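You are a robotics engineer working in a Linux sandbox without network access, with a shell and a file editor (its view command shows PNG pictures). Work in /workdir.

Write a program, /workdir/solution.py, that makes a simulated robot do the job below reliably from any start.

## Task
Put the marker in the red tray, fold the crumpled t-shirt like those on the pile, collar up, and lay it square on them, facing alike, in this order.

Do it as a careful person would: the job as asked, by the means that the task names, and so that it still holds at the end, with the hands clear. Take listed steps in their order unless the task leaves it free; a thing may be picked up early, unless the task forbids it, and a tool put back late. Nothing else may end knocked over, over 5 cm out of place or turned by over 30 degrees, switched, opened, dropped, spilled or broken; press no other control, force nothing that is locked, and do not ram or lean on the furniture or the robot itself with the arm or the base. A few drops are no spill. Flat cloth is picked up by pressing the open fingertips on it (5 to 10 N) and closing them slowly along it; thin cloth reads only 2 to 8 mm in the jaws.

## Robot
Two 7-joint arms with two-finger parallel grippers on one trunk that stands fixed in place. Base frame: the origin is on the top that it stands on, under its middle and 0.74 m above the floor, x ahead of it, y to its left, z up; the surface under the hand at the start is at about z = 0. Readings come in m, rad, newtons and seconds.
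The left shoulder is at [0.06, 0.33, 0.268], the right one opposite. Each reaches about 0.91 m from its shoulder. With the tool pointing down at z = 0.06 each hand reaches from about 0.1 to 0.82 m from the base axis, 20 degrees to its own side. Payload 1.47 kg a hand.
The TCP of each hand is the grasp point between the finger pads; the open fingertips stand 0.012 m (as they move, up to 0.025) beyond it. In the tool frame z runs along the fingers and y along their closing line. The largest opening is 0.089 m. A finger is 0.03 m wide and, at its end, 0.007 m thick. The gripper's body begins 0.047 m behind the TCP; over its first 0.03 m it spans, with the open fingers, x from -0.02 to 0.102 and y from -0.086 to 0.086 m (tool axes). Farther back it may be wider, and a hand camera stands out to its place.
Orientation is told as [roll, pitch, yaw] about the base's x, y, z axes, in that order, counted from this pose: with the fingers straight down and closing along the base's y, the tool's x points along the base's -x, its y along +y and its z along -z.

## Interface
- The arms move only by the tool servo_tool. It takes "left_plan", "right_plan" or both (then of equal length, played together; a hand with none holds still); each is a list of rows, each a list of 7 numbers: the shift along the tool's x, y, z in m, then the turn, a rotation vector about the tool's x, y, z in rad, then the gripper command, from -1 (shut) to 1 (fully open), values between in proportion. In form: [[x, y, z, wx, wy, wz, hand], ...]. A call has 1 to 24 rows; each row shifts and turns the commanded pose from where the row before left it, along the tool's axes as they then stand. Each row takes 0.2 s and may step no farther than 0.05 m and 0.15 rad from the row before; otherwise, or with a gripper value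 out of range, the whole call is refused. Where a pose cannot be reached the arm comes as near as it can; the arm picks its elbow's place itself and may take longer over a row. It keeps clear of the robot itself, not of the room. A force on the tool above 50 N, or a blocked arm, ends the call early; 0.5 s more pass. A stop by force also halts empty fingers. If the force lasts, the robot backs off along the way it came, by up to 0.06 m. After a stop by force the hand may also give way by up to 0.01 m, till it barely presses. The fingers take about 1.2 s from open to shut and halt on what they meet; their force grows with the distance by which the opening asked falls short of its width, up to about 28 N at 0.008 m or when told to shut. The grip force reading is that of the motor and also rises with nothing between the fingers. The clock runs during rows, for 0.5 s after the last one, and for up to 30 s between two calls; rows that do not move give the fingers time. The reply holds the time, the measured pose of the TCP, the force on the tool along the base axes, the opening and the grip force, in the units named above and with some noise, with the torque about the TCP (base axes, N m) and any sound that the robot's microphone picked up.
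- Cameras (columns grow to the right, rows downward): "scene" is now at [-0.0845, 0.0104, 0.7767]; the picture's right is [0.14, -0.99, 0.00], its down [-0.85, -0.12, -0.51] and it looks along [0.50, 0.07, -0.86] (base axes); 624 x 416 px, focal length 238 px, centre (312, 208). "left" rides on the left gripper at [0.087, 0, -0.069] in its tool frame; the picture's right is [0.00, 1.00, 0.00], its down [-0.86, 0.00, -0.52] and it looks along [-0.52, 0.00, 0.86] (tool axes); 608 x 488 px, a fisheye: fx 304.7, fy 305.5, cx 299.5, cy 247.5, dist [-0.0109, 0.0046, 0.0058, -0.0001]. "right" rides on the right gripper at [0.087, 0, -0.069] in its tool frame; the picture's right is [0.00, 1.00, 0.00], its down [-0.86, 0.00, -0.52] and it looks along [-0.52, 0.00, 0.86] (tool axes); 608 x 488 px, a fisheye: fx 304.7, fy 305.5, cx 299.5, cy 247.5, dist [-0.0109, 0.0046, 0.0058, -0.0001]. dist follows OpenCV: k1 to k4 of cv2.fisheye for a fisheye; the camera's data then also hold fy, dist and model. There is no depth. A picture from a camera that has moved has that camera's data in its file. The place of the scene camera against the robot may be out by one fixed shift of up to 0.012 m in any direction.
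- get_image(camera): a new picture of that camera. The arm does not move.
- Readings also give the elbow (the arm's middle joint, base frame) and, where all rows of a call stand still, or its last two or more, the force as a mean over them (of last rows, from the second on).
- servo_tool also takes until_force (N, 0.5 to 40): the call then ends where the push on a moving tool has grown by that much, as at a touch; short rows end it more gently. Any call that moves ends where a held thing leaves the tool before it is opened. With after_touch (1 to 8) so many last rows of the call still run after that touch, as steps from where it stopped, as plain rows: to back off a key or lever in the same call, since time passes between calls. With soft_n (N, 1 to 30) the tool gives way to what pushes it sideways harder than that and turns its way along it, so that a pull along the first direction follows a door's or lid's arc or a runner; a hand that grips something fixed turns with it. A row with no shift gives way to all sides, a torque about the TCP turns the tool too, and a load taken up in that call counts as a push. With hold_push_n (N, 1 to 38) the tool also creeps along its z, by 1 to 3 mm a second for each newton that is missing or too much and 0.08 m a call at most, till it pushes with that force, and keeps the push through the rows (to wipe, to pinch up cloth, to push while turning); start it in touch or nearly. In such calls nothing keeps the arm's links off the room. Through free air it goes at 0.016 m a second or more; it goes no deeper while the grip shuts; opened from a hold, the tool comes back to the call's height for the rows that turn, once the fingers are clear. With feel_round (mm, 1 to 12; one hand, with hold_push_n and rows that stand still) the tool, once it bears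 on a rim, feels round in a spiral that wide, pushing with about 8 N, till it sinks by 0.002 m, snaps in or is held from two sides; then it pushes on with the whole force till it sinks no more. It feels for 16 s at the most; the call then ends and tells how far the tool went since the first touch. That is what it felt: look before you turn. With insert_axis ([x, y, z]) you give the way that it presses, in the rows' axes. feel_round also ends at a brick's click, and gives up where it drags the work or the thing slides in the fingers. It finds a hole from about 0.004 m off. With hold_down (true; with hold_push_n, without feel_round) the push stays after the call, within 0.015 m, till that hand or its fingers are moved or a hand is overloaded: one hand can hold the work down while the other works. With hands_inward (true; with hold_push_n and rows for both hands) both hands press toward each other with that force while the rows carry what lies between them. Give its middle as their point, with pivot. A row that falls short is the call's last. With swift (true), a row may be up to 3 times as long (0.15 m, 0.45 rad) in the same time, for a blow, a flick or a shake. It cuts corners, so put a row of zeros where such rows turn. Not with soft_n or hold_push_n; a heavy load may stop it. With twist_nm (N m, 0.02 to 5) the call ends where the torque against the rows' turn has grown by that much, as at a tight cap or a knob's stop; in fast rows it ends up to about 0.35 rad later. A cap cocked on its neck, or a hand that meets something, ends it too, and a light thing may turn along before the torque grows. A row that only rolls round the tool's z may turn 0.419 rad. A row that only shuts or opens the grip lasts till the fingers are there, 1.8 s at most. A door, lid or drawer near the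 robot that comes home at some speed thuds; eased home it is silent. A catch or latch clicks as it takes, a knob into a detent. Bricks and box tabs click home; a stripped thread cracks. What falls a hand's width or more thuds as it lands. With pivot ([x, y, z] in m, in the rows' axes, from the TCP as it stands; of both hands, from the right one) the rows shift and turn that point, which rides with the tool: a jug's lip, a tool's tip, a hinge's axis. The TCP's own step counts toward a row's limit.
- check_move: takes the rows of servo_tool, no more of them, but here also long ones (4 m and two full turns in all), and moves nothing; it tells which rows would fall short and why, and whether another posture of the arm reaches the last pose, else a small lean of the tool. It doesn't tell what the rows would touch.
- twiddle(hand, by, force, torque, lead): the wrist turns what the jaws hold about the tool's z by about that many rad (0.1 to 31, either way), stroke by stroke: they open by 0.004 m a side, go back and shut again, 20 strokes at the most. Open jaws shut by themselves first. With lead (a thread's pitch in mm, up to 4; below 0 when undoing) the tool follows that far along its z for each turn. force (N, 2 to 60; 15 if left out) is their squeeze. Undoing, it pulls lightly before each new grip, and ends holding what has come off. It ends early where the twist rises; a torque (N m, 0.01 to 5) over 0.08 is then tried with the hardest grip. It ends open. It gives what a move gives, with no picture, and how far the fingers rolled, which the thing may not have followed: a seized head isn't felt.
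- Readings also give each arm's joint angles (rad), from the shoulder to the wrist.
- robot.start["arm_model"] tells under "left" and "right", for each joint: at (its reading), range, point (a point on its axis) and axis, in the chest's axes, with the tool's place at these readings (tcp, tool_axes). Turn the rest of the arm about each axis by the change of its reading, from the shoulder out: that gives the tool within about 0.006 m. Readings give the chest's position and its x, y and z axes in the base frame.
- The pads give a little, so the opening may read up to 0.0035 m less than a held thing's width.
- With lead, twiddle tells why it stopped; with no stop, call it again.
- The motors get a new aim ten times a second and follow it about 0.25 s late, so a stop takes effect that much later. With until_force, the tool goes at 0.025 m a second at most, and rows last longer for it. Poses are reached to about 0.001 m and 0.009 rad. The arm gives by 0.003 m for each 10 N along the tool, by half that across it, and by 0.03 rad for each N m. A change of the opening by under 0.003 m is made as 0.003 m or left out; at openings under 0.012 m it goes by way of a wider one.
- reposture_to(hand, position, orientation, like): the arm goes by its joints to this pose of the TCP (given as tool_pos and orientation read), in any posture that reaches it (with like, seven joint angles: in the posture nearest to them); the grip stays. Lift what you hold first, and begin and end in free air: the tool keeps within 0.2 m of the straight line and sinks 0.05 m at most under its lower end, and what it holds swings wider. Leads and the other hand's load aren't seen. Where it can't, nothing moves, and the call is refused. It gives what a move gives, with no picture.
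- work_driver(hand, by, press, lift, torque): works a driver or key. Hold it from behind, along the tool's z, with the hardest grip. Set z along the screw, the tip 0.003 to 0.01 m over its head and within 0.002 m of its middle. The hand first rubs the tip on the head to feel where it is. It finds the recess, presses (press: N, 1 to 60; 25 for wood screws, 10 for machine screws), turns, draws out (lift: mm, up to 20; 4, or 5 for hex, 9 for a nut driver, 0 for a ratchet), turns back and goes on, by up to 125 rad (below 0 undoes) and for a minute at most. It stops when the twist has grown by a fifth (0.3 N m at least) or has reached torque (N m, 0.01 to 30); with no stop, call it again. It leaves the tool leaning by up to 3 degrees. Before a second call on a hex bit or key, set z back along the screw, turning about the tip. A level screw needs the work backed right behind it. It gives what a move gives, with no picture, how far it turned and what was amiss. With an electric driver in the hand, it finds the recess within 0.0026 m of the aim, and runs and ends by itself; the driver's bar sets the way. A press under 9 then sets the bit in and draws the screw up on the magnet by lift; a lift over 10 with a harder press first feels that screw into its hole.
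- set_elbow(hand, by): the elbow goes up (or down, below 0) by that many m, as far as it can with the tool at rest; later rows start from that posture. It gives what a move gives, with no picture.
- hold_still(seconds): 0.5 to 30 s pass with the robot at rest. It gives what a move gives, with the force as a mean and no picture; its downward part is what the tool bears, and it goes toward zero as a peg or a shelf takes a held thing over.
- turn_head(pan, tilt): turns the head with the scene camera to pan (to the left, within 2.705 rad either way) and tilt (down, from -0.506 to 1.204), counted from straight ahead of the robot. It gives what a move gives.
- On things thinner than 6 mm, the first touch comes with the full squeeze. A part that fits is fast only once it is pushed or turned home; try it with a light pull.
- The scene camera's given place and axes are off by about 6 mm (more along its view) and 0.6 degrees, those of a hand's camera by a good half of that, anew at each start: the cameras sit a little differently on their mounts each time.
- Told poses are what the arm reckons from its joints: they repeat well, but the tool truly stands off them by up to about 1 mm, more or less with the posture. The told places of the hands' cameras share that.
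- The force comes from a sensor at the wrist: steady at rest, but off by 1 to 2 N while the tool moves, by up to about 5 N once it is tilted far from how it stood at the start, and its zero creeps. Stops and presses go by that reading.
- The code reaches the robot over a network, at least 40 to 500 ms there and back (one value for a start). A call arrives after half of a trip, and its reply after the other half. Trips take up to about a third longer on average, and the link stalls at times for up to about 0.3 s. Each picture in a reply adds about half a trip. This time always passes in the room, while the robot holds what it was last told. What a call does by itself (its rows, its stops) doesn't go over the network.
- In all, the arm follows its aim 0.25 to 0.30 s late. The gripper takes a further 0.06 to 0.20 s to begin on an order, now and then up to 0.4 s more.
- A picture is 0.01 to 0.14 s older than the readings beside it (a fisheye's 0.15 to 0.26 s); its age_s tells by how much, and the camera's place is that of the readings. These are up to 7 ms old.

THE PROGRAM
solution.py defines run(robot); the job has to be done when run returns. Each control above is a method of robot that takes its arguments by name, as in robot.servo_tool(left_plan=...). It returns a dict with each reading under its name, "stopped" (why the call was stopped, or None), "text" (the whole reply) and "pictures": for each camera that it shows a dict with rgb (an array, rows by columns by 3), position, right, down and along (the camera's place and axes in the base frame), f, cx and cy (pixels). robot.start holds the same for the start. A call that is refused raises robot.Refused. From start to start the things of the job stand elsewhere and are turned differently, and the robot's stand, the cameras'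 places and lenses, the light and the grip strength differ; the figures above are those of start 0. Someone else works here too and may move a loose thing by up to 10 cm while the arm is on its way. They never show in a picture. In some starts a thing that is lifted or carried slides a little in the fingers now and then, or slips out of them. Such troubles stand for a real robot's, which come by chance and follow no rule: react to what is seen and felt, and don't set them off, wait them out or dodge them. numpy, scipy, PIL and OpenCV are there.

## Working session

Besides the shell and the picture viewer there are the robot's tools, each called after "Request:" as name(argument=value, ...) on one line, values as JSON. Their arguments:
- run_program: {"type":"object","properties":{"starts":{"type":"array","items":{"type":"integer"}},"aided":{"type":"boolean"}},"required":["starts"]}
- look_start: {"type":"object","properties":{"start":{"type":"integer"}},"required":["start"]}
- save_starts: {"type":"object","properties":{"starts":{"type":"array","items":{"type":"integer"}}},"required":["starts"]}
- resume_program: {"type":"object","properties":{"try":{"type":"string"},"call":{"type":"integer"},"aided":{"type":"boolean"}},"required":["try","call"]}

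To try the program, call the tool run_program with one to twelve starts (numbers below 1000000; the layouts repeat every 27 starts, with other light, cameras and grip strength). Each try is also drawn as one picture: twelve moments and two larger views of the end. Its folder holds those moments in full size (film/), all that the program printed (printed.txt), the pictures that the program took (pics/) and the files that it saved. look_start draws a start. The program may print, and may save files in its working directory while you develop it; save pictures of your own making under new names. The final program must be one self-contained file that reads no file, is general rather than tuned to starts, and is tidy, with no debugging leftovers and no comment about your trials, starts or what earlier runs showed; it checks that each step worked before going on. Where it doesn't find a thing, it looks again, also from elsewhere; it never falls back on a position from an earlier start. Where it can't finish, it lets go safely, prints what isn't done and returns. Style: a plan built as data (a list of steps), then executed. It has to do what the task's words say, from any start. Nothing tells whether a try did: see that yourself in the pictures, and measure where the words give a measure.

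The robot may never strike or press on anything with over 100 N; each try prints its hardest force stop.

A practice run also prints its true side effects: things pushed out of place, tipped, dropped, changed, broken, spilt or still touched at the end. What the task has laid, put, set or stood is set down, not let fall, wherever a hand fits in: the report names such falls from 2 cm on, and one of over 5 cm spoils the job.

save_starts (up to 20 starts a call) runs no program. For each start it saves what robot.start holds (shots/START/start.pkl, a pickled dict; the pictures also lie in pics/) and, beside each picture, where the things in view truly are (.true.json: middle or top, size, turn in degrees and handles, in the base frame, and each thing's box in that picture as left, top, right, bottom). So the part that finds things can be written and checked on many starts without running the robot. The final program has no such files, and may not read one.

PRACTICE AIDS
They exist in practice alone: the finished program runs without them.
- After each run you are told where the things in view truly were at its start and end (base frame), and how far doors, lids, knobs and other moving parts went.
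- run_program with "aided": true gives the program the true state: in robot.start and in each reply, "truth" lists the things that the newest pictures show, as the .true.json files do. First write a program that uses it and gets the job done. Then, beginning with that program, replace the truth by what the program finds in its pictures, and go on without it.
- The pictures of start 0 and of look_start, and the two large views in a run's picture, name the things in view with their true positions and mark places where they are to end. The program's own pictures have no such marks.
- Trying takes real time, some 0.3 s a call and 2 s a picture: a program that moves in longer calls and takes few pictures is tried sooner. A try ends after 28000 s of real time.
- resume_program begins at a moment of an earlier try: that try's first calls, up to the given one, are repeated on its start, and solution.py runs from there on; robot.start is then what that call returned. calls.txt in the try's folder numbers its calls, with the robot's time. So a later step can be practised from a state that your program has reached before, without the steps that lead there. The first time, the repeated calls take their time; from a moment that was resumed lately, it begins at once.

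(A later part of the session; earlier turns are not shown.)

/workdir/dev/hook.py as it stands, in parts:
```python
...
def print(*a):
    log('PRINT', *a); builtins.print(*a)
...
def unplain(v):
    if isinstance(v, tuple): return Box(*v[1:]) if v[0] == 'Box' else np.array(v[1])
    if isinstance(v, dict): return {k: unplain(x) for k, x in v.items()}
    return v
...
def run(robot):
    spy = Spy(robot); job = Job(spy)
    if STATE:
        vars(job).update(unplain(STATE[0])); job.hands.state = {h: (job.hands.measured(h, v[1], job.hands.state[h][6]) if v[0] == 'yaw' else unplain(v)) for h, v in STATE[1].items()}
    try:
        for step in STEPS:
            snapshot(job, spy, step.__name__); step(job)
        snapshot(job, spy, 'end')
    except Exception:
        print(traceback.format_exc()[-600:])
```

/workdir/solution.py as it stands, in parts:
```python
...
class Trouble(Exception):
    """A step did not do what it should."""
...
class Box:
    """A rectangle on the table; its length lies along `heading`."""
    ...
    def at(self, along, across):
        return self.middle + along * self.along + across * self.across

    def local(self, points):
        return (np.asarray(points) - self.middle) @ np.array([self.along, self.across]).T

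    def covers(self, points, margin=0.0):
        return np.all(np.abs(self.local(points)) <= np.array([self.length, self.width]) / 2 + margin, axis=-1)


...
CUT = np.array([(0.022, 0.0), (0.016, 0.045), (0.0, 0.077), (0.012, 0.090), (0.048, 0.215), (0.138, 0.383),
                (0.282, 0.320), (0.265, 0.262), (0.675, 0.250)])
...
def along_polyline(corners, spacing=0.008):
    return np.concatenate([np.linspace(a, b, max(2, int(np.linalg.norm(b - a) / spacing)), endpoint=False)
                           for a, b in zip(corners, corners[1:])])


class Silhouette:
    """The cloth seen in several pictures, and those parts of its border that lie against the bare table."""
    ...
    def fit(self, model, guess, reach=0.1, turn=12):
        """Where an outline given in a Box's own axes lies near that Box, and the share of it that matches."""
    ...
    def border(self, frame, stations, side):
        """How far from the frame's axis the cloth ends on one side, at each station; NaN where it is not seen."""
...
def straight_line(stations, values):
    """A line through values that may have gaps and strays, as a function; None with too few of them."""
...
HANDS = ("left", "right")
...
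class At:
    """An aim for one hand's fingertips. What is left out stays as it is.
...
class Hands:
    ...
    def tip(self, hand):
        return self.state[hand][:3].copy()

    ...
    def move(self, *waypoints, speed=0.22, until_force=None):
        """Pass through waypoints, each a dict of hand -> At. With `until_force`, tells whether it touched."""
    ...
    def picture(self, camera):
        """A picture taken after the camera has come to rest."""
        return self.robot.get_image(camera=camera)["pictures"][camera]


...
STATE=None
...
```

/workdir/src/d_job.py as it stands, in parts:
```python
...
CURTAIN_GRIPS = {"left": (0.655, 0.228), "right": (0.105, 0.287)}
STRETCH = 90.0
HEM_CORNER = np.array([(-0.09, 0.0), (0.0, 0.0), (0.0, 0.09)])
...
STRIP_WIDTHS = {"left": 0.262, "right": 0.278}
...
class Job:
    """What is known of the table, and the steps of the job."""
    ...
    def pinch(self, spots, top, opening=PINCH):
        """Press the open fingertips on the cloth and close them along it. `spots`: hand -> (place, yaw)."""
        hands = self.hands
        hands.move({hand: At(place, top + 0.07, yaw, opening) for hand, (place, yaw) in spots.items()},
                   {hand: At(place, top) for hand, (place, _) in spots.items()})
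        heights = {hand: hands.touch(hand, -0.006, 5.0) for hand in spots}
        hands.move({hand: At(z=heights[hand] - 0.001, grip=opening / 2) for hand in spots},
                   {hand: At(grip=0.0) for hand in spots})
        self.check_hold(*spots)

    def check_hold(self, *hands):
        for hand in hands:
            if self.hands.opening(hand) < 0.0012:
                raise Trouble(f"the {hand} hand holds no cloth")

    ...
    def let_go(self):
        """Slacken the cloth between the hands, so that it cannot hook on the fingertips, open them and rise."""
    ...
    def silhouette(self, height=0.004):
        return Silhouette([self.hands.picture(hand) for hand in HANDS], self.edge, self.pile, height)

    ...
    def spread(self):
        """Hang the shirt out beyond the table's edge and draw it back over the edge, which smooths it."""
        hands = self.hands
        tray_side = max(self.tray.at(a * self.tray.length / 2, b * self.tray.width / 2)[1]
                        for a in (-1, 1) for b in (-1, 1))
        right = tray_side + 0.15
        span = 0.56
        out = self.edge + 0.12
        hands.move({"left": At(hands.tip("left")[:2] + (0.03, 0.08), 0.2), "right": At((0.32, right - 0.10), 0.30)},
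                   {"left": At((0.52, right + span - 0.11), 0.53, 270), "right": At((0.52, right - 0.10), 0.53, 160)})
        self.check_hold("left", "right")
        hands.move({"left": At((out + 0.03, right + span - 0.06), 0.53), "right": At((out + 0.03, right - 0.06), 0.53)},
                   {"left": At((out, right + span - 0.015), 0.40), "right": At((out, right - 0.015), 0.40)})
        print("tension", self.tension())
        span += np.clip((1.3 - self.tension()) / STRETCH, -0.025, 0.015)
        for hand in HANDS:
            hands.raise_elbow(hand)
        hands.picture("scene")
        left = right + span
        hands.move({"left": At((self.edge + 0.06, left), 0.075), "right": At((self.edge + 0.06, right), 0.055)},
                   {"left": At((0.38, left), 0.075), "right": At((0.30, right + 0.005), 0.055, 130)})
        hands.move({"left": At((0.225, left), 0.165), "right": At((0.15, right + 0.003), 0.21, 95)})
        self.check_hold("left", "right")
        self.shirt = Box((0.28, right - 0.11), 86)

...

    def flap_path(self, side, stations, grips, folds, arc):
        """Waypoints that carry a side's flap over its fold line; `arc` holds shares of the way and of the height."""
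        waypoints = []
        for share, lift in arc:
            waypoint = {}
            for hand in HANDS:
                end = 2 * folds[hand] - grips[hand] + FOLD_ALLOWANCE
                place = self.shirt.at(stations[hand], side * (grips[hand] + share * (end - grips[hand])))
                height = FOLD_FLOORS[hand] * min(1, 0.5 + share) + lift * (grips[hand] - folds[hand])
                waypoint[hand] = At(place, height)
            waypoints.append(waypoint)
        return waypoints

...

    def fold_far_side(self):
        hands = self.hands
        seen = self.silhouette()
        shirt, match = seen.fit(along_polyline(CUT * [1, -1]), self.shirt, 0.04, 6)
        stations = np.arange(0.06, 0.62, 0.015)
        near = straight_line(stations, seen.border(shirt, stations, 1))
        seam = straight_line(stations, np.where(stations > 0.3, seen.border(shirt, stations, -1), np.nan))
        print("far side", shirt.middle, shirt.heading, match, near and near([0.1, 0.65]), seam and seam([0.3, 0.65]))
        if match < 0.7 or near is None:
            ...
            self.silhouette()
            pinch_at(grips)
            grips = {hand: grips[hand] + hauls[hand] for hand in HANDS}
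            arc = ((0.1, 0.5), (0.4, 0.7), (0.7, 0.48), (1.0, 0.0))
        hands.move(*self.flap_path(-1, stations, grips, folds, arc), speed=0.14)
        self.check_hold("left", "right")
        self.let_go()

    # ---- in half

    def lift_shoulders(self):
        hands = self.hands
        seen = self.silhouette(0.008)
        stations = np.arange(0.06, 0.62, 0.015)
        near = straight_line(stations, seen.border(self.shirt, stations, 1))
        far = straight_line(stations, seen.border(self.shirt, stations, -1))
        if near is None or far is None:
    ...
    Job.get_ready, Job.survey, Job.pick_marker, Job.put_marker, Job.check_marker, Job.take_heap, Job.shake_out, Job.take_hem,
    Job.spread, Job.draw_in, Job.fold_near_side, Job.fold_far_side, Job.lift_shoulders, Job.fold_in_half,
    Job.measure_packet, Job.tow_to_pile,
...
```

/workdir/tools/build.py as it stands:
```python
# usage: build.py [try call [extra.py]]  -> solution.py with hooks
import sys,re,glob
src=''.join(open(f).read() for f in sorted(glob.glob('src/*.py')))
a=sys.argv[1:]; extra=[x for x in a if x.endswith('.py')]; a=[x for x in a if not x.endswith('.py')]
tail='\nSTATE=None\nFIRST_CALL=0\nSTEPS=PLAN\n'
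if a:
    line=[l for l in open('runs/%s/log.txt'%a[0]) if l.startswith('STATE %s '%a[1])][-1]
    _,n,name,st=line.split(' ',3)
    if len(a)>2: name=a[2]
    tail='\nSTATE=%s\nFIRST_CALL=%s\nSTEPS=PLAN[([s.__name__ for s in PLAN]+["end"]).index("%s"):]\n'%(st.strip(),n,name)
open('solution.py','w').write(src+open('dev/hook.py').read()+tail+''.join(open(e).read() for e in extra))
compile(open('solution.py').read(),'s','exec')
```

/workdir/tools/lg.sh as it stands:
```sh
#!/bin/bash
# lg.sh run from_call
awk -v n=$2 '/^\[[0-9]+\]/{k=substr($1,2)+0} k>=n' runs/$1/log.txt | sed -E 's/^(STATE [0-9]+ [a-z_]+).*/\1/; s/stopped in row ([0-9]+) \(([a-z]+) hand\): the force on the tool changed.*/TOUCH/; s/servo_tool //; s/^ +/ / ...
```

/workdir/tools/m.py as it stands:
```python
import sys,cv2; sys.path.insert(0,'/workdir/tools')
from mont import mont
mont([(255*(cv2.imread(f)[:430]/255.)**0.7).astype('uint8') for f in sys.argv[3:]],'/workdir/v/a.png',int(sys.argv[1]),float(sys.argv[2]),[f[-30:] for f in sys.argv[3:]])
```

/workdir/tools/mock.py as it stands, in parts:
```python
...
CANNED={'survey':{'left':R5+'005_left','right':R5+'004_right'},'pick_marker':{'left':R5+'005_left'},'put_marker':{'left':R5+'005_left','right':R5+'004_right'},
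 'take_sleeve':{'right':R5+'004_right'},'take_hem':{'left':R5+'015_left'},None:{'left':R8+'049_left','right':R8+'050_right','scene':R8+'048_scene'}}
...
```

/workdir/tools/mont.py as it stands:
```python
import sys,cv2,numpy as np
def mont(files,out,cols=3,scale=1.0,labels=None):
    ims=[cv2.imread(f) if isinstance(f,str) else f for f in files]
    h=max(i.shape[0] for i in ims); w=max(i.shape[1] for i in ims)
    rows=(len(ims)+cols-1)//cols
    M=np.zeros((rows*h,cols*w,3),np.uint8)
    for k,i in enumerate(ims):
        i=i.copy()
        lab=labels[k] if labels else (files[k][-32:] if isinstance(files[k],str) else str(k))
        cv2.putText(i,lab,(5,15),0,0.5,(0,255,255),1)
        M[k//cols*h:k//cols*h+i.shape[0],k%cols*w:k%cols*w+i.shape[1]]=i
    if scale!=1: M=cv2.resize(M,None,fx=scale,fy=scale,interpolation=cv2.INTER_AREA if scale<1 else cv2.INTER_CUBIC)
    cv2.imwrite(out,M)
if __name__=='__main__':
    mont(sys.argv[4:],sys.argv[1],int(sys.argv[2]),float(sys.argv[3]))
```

View /workdir/v/m1.png

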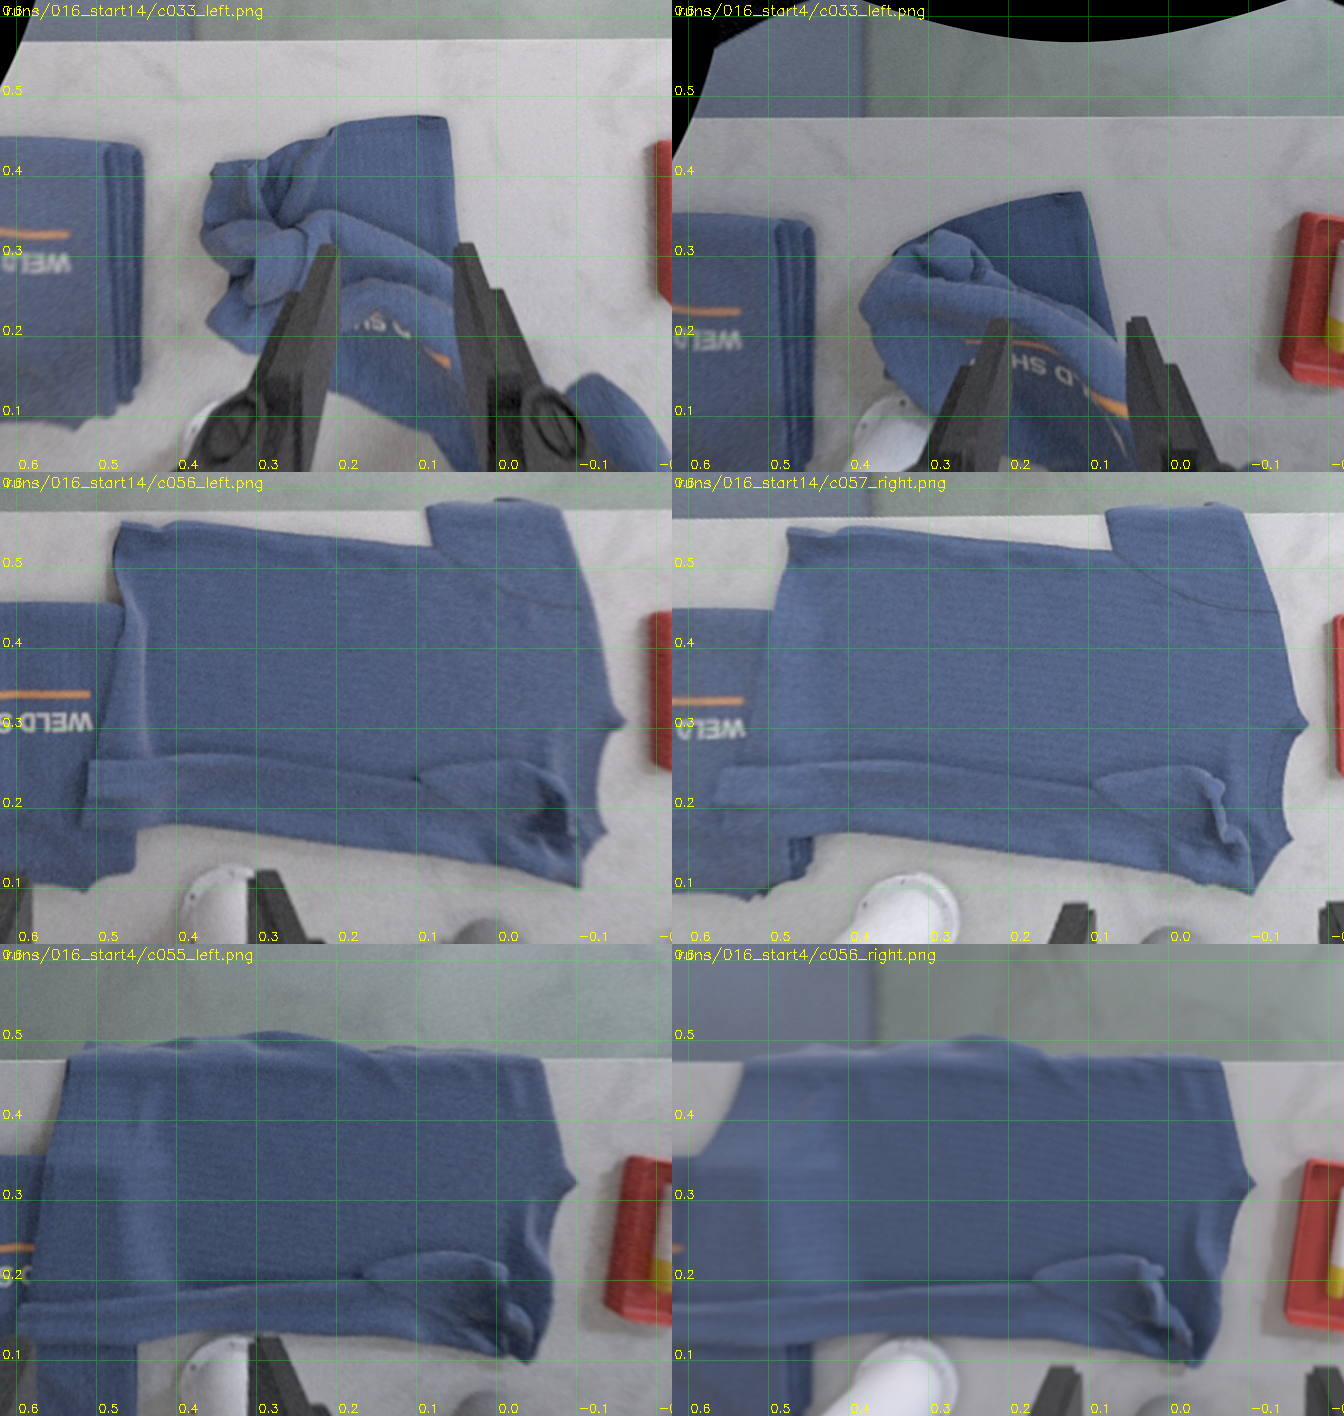

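```bash
cd /workdir && bash tools/lg.sh 016_start4 39 | cut -c1-170 | head -52; python3 tools/m.py 3 0.72 runs/016_start4/c045_right.png runs/016_start4/c049_right.png runs/016_start4/c051_scene.png runs/016_start14/c045_right.png runs/016_start14/c052_scene.png runs/016_start14/c042_scene.png
```

```text
[39] rows=7 t=89.3 real=578 
 l [0.5946,0.557,0.4235] [8.0,3.0,-90.0] F [-0.1,-1.3,-0.6] w 0.0032 E 0.203
 r [0.5927,-0.0071,0.4237] [-12.0,9.0,159.0] F [-0.6,1.3,-0.6] w 0.0032 E 0.211
PRINT tension 1.3
[40] set_elbow rows=0 t=90.4 real=584 
 l [0.5945,0.5571,0.4235] [8.0,3.0,-90.0] F [-0.2,-1.3,-0.6] w 0.0032 E 0.203
[41] set_elbow rows=0 t=91.6 real=589 
 r [0.5926,-0.007,0.4236] [-12.0,9.0,159.0] F [-0.6,1.3,-0.6] w 0.0032 E 0.211
[42] pic c042_scene 0.099
 TRUTH {'top_z': 0.419,'own_corners': [[0.601,0.567,0.389],[0.609,0.556,-0.056],[0.545,0.071,-0.202],[0.627,-0.021,0.358]],'neck': [0.628,-0.033,0.144]}
[43] rows=14 t=95.8 real=622 
 l [0.3803,0.5731,0.0989] [0.0,-0.0,-90.0] F [0.1,-1.5,0.2] w 0.0032 E 0.0978
 r [0.2998,0.0162,0.0794] [-0.0,0.0,130.0] F [1.0,1.9,-0.3] w 0.0032 E 0.1199
[44] rows=5 t=97.6 real=640 
 l [0.2276,0.577,0.1877] [-5.0,-8.0,-90.0] F [-0.7,-2.4,-0.2] w 0.0032 E -0.048
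 r [0.1496,0.0146,0.2342] [0.0,-0.0,95.0] F [0.8,2.7,-0.9] w 0.0032 E -0.0571
STATE 44 draw_in
[45] pic c045_right 0.231
 TRUTH {'top_z': 0.224,'own_corners': [[0.228,0.578,0.153],[0.486,0.502,-0.133],[0.483,-0.02,-0.183],[0.18,-0.018,0.17]],'neck': [0.284,-0.069,0.021]}
PRINT near side [ 0.2797 -0.0952] 79.1891712244858 1.0
PRINT pulls {'left': np.float64(0.05),'right': np.float64(0.03661763039454946)}
[46] rows=1 t=99.2 real=656 
 l [0.1985,0.5786,0.2051] [-7.0,-12.0,-89.0] F [-0.6,-2.9,-0.6] w 0.0032 E -0.0551
 r [0.1283,0.0147,0.2476] [0.0,-0.0,95.0] F [0.5,2.2,-0.9] w 0.0032 E -0.067
[47] pic c047_right 0.211
 TRUTH {'top_z': 0.237,'own_corners': [[0.198,0.579,0.17],[0.487,0.509,-0.099],[0.48,-0.011,-0.156],[0.157,-0.017,0.183]],'neck': [0.259,-0.067,0.029]}
PRINT near side [ 0.2573 -0.0927] 81.15684317384891 1.0
PRINT pulls {'left': np.float64(0.04051223615318389),'right': np.float64(0.010306858739142777)}
[48] rows=1 t=100.9 real=674 
 l [0.174,0.5803,0.2183] [-7.0,-16.0,-89.0] F [-0.9,-3.0,-0.9] w 0.0032 E -0.0619
 r [0.1227,0.0147,0.2518] [1.0,1.0,95.0] F [0.7,2.1,-0.8] w 0.0032 E -0.0659
[49] pic c049_right 0.207
 TRUTH {'top_z': 0.242,'own_corners': [[0.174,0.579,0.184],[0.485,0.522,-0.074],[0.478,0.002,-0.143],[0.151,-0.017,0.187]],'neck': [0.247,-0.062,0.027]}
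PRINT near side [ 0.2163 -0.1057] 86.65684317384893 0.696969696969697
PRINT pulls {'left': np.float64(0.0),'right': np.float64(0.0)}
STATE 49 fold_near_side
[50] rows=24 t=108.0 real=761 
 l [0.1776,0.5735,0.0841] [-1.0,-2.0,-90.0] F [-0.5,-0.6,-0.3] w 0.0032 E -0.0619
 r [0.1866,0.0123,0.0541] [0.0,0.0,-170.0] F [-0.3,0.7,0.3] w 0.0032 E 0.0791
[51] pic c051_scene 0.095
 TRUTH {'top_z': 0.071,'own_corners': [[0.179,0.582,0.049],[0.483,0.523,-0.075],[0.48,0.004,-0.141],[0.195,0.016,0.009]],'neck': [0.247,-0.079,0.002]}
PRINT ease 0.6480460010741655
[52] rows=1 t=109.5 real=781 
 l [0.1784,0.5707,0.0837] [-1.0,-3.0,-90.0] F [-0.2,-0.3,-0.1] w 0.0032 E -0.061
 r [0.1869,0.016,0.0545] [0.0,0.0,-170.0] F [0.1,0.3,0.3] w 0.0032 E 0.081
PRINT ease 0.297183714754945
[53] rows=1 t=111.3 real=797 
 l [0.1783,0.5708,0.0836] [-1.0,-3.0,-90.0] F [-0.3,0.0,-0.1] w 0.0497 E -0.061
 r [0.187,0.0162,0.0544] [-0.0,-0.0,-170.0] F [-0.3,-0.1,-0.4] w 0.05 E 0.081
[54] rows=19 t=116.1 real=804 
 l [0.3992,0.441,0.4441] [0.0,2.0,180.0] F [-0.3,0.2,-0.1] w 0.0497 E -0.006
 r [0.3794,-0.0308,0.4435] [-0.0,3.0,180.0] F [-0.1,0.0,0.2] w 0.05 E 0.071
```

View /workdir/v/a.png

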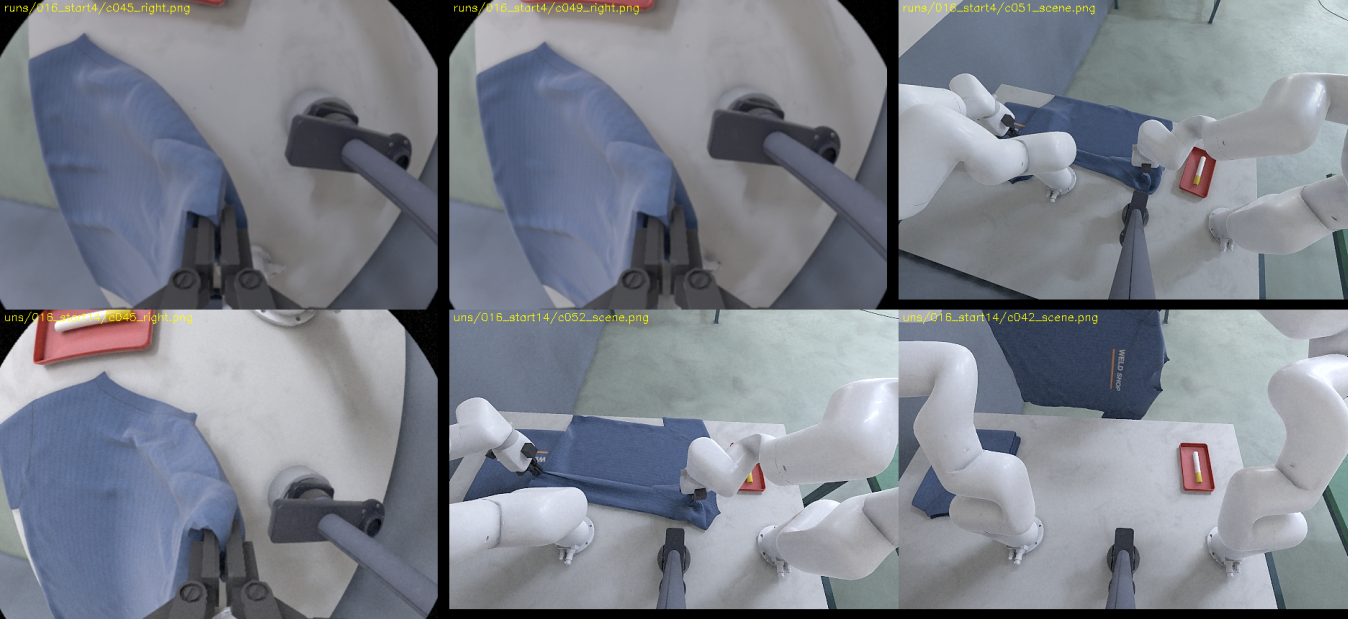

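```bash
cd /workdir && python3 - <<'EOF'
s=open('src/d_job.py').read()
a=s.index('        hands.move({"left": At((0.225, left), 0.165)'); b=s.index('    def flap_path(self')
new='''        more = np.clip((0.57 - self.edge) / 0.1, 0, 1.2)
        hands.move({"left": At((0.22 - 0.055 * more, left), 0.17 + 0.03 * more),
                    "right": At((0.155 - 0.03 * more, right + 0.003), 0.205 + 0.02 * more, 95)})
        hands.move({"left": At((0.205, left - 0.004), 0.135), "right": At((0.14, right + 0.007), 0.165)})
        self.check_hold("left", "right")
        self.shirt = Box((0.245, right - 0.11), 83)

'''
s=s[:a]+new+s[b:]
s=s.replace('''        hands = self.hands
        stations = {hand: self.shirt.local(hands.tip(hand)[:2])[0] for hand in HANDS}
''','''        hands = self.hands
        seen = Silhouette([hands.picture("right")], self.edge, self.pile)
        self.shirt, match = seen.fit(along_polyline(CUT * [1, -1]), self.shirt, 0.06, 4)
        print("near side", self.shirt.middle, self.shirt.heading, match)
        if match < 0.6:
            raise Trouble("the shirt's shoulder does not lie flat")
        stations = {hand: self.shirt.local(hands.tip(hand)[:2])[0] for hand in HANDS}
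''')
s=s.replace("Job.draw_in, ","")
a=s.index('    def fold_far_side(self'); b=s.index('    # ---- in half')
new='''    def room(self, frame, station):
        """How far out from a frame's axis, on its far side, the fingers still stand on the table."""
        return (self.edge - 0.03 - frame.at(station, 0)[0]) / -frame.across[0]

    def look_at_far_side(self):
        seen = self.silhouette()
        shirt, match = seen.fit(along_polyline(CUT * [1, -1]), self.shirt, 0.04, 6)
        stations = np.arange(0.06, 0.62, 0.015)
        near = straight_line(stations, seen.border(shirt, stations, 1))
        print("far side", shirt.middle, shirt.heading, match, near and near([0.1, 0.65]))
        if match < 0.7 or near is None:
            raise Trouble("the shirt does not lie flat")
        self.shirt = self.far_part = shirt
        self.folds = {hand: STRIP_WIDTHS[hand] - near(FAR_GRIPS[hand][0]) for hand in HANDS}

    def haul_in(self):
        """Where the far side hangs over the edge, bring it on to the table by a pleat down the shirt's middle."""
        hands, shirt = self.hands, self.shirt
        short = {hand: grip - self.room(shirt, station) for hand, (station, grip) in FAR_GRIPS.items()}
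        print("short", short)
        if short["left"] < 0.025 and short["right"] < 0.07:
            return
        hauls = {hand: np.clip(short[hand] + 0.01, 0.11, 0.17) for hand in HANDS}
        hem = [shirt.at(FAR_GRIPS["left"][0], -out) for out in np.arange(0.04, -0.021, -0.005)]
        clear = [spot for spot in hem if self.pile.covers(spot, 0.04) == self.pile.covers(spot, -0.035)]
        spots = {"left": (clear or hem)[0], "right": shirt.at(0.07, -0.09)}
        self.pinch({hand: (spots[hand], shirt.heading + CAMERA_OUTWARD[hand]) for hand in HANDS}, 0.06)
        floors = {hand: hands.tip(hand)[2] for hand in HANDS}
        hands.move(*[{hand: At(spots[hand] + share * hauls[hand] * shirt.across, floors[hand] + lift) for hand in HANDS}
                     for share, lift in ((0.2, 0.04), (0.6, 0.06), (1.0, 0.03))], speed=0.12)
        self.let_go()
        guess = Box(shirt.middle + hauls["right"] * shirt.across, shirt.heading)
        self.far_part, match = self.silhouette(0.008).fit(along_polyline(CUT[4:] * [1, -1]), guess, 0.04, 8)
        print("hauled", hauls, spots, self.far_part.middle, self.far_part.heading, match)
        if match < 0.6:
            raise Trouble("the far side did not come on to the table")

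    def fold_far_side(self):
        hands, part = self.hands, self.far_part
        stations = {hand: FAR_GRIPS[hand][0] for hand in HANDS}
        grips = {hand: min(FAR_GRIPS[hand][1], self.room(part, stations[hand])) for hand in HANDS}
        self.pinch({hand: (part.at(stations[hand], -grips[hand]), part.heading + CAMERA_OUTWARD[hand])
                    for hand in HANDS}, 0.045)
        if part is not self.shirt:
            hands.move({hand: At(z=0.04) for hand in HANDS},
                       {hand: At(self.shirt.at(stations[hand], -grips[hand] - 0.005), 0.04) for hand in HANDS}, speed=0.12)
            self.shirt = Box(self.shirt.at(0, -0.015), self.shirt.heading)
            hands.picture("scene")
        arc = ((0.12, 0.36), (0.4, 0.64), (0.7, 0.48), (1.0, 0.0))
        hands.move(*self.flap_path(-1, stations, grips, self.folds, arc), speed=0.14)
        self.check_hold("left", "right")
        self.let_go()

'''
s=s[:a]+new+s[b:]
s=s.replace("Job.fold_far_side,","Job.look_at_far_side, Job.haul_in, Job.fold_far_side,")
s=s.replace("STRETCH = 90.0",'FAR_GRIPS = {"left": (0.635, 0.232), "right": (0.145, 0.335)}\nCAMERA_OUTWARD = {"left": 180, "right": 0}\nSTRETCH = 90.0')
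open('src/d_job.py','w').write(s)
h=open('dev/hook.py').read()
h=h.replace("vars(job).update(unplain(STATE[0]));","vars(job).update(unplain(STATE[0]))\n        if STATE[0].get('far_part') == STATE[0].get('shirt'): job.far_part = job.shirt\n       ")
open('dev/hook.py','w').write(h)
EOF
cat > tools/canned.py <<'EOF'
R10='/workdir/runs/010_start14/'; R16='/workdir/runs/016_start%s/'%os.environ.get('S','14')
def both(a,b,R=R10): return {'left':R+'c%03d_left'%a,'right':R+'c%03d_right'%b}
n=55 if os.environ.get('S')=='4' else 56
CANNED.update({'survey':both(3,4,R16),'pick_marker':{'left':[R16+'c005_left',R16+'c007_left']},'put_marker':both(18,13,R16),'take_heap':both(21,20,R16),'take_hem':both(33,0,R16),
 'fold_near_side':both(0,45,R16),'look_at_far_side':both(n,n+1,R16),'haul_in':both(n,n+1,R16),'lift_shoulders':both(53,54),'fold_in_half':both(61,62),'measure_packet':both(67,68)})
EOF
sed -i "s/^G\['find_pile'\].*//" tools/mock.py
python3 tools/build.py && sed -e 's/if match < 0.[0-9]*:/if match < -1:/' -i solution.py && python3 tools/mock.py | grep -v "elbow': -0.[01][0-39]" | cut -c1-220; S=4 python3 tools/mock.py lift_shoulders fold_in_half measure_packet tow_to_pile | cut -c1-220; python3 tools/build.py
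```

```text
heap [ 0.3074 -0.0451] -36.193207305564705 [0.3493 0.4061] 94.31526182695745
hem corner [0.4701 0.0731] -35.918532335066544 [0.4777 0.0606] 4.581467664933457 1.0
tension 0.0
near side [ 0.2363 -0.1611] 82.81908723078752 0.9761904761904762
ease 0.0
ease 0.0
far side [ 0.2314 -0.1599] 82.91161298692467 1.0 [0.1354 0.1127]
short {'left': np.float64(-0.0030548151971221127), 'right': np.float64(0.039013312314983895)}
ease 0.0
ease 0.0
strip [ 0.2621 -0.1637] 84.04956079227841 [0.2819 0.2542] {'left': array([ 0.3819, -0.1038]), 'right': array([ 0.1587, -0.0655])}
MOCK lift_shoulders {} (np.float64(0.047), 4, 5)
hem [0.3068 0.2117] 132.688771888922 1.0
ease 0.0
ease 0.0
packet [0.3894 0.127 ] -48.50471753506004 0.33740000000000003 0.27641666666666664
tow [([0.426, 0.298], np.float64(-40.4)), ([0.412, 0.345], np.float64(-33.9)), ([0.396, 0.391], np.float64(-28.4)), ([0.38, 0.434], np.float64(-23.8)), ([0.364, 0.475], np.float64(-19.9)), ([0.346, 0.514], np.float64(-16
time 139.6
MOCK take_heap {'right elbow': -0.095, 'left elbow': -0.087} (np.float64(0.145), 4, 0)
heap [ 0.2136 -0.0452] -36.869897645844006 [0.2531 0.3875] 99.8520016983748
MOCK take_heap {'left elbow': -0.091, 'right elbow': -0.093} (np.float64(0.296), 0, 3)
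MOCK shake_out {'right elbow': -0.105} (np.float64(0.299), 0, 3)
MOCK shake_out {'right elbow': -0.154} (np.float64(0.248), 1, 3)
MOCK shake_out {'right elbow': -0.163} (np.float64(0.237), 1, 3)
MOCK shake_out {'right elbow': -0.163} (np.float64(0.237), 1, 3)
MOCK shake_out {'left elbow': -0.12, 'right elbow': -0.163} (np.float64(0.214), 2, 3)
hem corner [0.3766 0.1131] -32.27818552301203 [0.386  0.1069] 12.497852795690266 1.0
MOCK take_hem {'right elbow': -0.163} (np.float64(0.162), 2, 3)
MOCK take_hem {'right elbow': -0.163} (np.float64(0.161), 2, 3)
MOCK take_hem {'right elbow': -0.163} (np.float64(0.161), 2, 3)
MOCK spread {'right elbow': -0.161} (np.float64(0.161), 2, 3)
tension 0.0
near side [ 0.2758 -0.0938] 78.68972068965499 1.0
ease 0.0
ease 0.0
far side [ 0.2429 -0.0992] 85.27873510234062 1.0 [0.1432 0.1421]
short {'left': np.float64(0.07936592123834482), 'right': np.float64(0.14189749336184584)}
ease 0.0
ease 0.0
hauled {'left': np.float64(0.11), 'right': np.float64(0.15189749336184585)} {'left': array([0.3251, 0.5312]), 'right': array([ 0.3384, -0.0368])} [ 0.1315 -0.0887] 74.77873510234063 0.5555555555555556
ease 0.0
ease 0.0
time 118.80000000000003
```

Request:
run_program(starts=[14,4], aided=true)

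```text
start 14: the program ran to its end; ended at 171 s after 88 calls; force stops 0; side effects: none; picture: runs/017_start14/film.png
truly, at the start (base frame, m): marker middle [0.521, 0.473, 0.01], turned 78.0 degrees; red tray top [0.343, -0.26, 0.004], turned 91.0 degrees; blue work t-shirt middle [0.352, 0.154, 0.02], its own corners (two of the hem, then the upper outer ends) [[0.428, -0.099, 0.01], [0.367, 0.095, 0.001], [0.333, 0.195, 0.02], [0.362, -0.111, 0.006]], the middle of its top edge [0.324, 0.108, 0.002], 25% lying open; red tray middle [0.343, -0.26, 0.013], turned 91.0 degrees; folded blue t-shirt middle [0.277, 0.589, 0.029], turned 91.0 degrees; folded blue t-shirt middle [0.271, 0.583, 0.01], turned 89.0 degrees
truly, at the end (base frame, m): marker middle [0.338, -0.264, 0.014], turned -179.0 degrees; red tray top [0.343, -0.26, 0.004], turned 91.0 degrees; blue work t-shirt middle [0.282, 0.584, 0.053], its own corners (two of the hem, then the upper outer ends) [[0.156, 0.547, 0.048], [0.158, 0.673, 0.056], [0.262, 0.722, 0.059], [0.265, 0.459, 0.058]], the middle of its top edge [0.16, 0.594, 0.041], 26% lying open; folded blue t-shirt middle [0.276, 0.589, 0.029], turned 91.0 degrees; folded blue t-shirt middle [0.271, 0.583, 0.01], turned 89.0 degrees
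heap [ 0.3092 -0.0489] -35.27242144859841 [0.3484 0.4062] 96.5106386158766
hem corner [0.4806 0.0574] -40.098729739646686 [0.4865 0.0504] 3.3447344791393805 1.0
tension 1.85
near side [ 0.2508 -0.1531] 83.24079047629552 1.0
ease 0.4555708281933375
ease 0.3517010348803922
far side [ 0.2519 -0.1582] 82.9020126412161 1.0 [0.1353 0.1331]
short {'left': np.float64(0.018032223980978285), 'right': np.float64(0.060016976938936206)}
ease 0.11715296977468194
ease 0.11715296977468194
strip [ 0.2717 -0.1606] 83.54328666282561 [0.2703 0.2803] {'left': array([ 0.3826, -0.1339]), 'right': array([ 0.1696, -0.1098])}
hem [0.3207 0.2316] 129.3236764515648 1.0
ease 0.2497707711949746
ease 0.2497707711949746
packet [0.3877 0.1524] -49.81695130479051 0.3526 0.2846
tow [([0.422, 0.328], np.float64(-41.4)), ([0.405, 0.372], np.float64(-34.5)), ([0.388, 0.415], np.float64(-28.8)), ([0.37, 0.455], np.float64(-24.0)), ([0.351, 0.494], np.float64(-19.9)), ([0.332, 0.531], np.float64(-16.4)), ([0.313, 0.565], np.float64(-13.2)), ([0.292, 0.599], np.float64(-10.4)), ([0.271, 0.63], np.float64(-7.7)), ([0.25, 0.659], np.float64(-5.1)), ([0.228, 0.687], np.float64(-2.6)), ([0.205, 0.712], np.float64(-0.2))]

start 4: the program ran to its end; ended at 152 s after 66 calls; force stops 0; side effects: shirt is still touched; picture: runs/017_start4/film.png
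truly, at the start (base frame, m): marker middle [0.407, 0.454, 0.01], turned 76.0 degrees; red tray top [0.245, -0.21, 0.004], turned 81.0 degrees; blue work t-shirt middle [0.252, 0.154, 0.02], its own corners (two of the hem, then the upper outer ends) [[0.328, -0.099, 0.01], [0.267, 0.095, 0.001], [0.233, 0.195, 0.02], [0.262, -0.111, 0.006]], the middle of its top edge [0.224, 0.108, 0.002], 25% lying open; folded blue t-shirt middle [0.177, 0.589, 0.029], turned 91.0 degrees; red tray middle [0.245, -0.21, 0.013], turned 81.0 degrees; folded blue t-shirt middle [0.171, 0.583, 0.01], turned 89.0 degrees
truly, at the end (base frame, m): marker middle [0.246, -0.214, 0.014], turned 171.0 degrees; red tray top [0.245, -0.21, 0.004], turned 81.0 degrees; blue work t-shirt middle [0.255, 0.215, 0.016], its own corners (two of the hem, then the upper outer ends) [[0.226, 0.573, 0.047], [0.418, 0.552, 0.002], [0.427, -0.003, 0.001], [0.23, 0.016, 0.009]], the middle of its top edge [0.238, -0.072, 0.002], 50% lying open; folded blue t-shirt middle [0.177, 0.589, 0.029], turned 91.0 degrees; folded blue t-shirt middle [0.171, 0.583, 0.01], turned 89.0 degrees; red tray middle [0.245, -0.21, 0.013], turned 81.0 degrees
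heap [ 0.2134 -0.0451] -36.19320730556468 [0.2535 0.3882] 100.13862740476635
hem corner [0.3843 0.092 ] -33.1345840250223 [0.3928 0.0796] 7.018146052886248 1.0
tension 1.7000000000000002
near side [ 0.2487 -0.0923] 87.49999994715888 1.0
ease -0.14120220016522952
ease -0.14120220016522952
far side [ 0.2566 -0.0898] 86.95745940197415 1.0 [0.1364 0.1318]
short {'left': np.float64(0.07482588261938625), 'right': np.float64(0.15178124525503756)}
ease 0.45897200593830323
ease 0.15693964765005514
hauled {'left': np.float64(0.11), 'right': np.float64(0.16178124525503756)} {'left': array([0.3253, 0.5424]), 'right': array([ 0.3502, -0.0247])} [ 0.0666 -0.0693] 80.1147911007259 0.89
            ~~~~^^^^^
  File "solution.py", line 805, in fold_far_side
    self.pinch({hand: (part.at(stations[hand], -grips[hand]), part.heading + CAMERA_OUTWARD[hand])
    ~~~~~~~~~~^^^^^^^^^^^^^^^^^^^^^^^^^^^^^^^^^^^^^^^^^^^^^^^^^^^^^^^^^^^^^^^^^^^^^^^^^^^^^^^^^^^^
                for hand in HANDS}, 0.045)
                ^^^^^^^^^^^^^^^^^^^^^^^^^^
  File "solution.py", line 561, in pinch
    self.check_hold(*spots)
    ~~~~~~~~~~~~~~~^^^^^^^^
  File "solution.py", line 566, in check_hold
    raise Trouble(f"the {hand} hand holds no cloth")
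<run_path>.Trouble: the left hand holds no cloth
```

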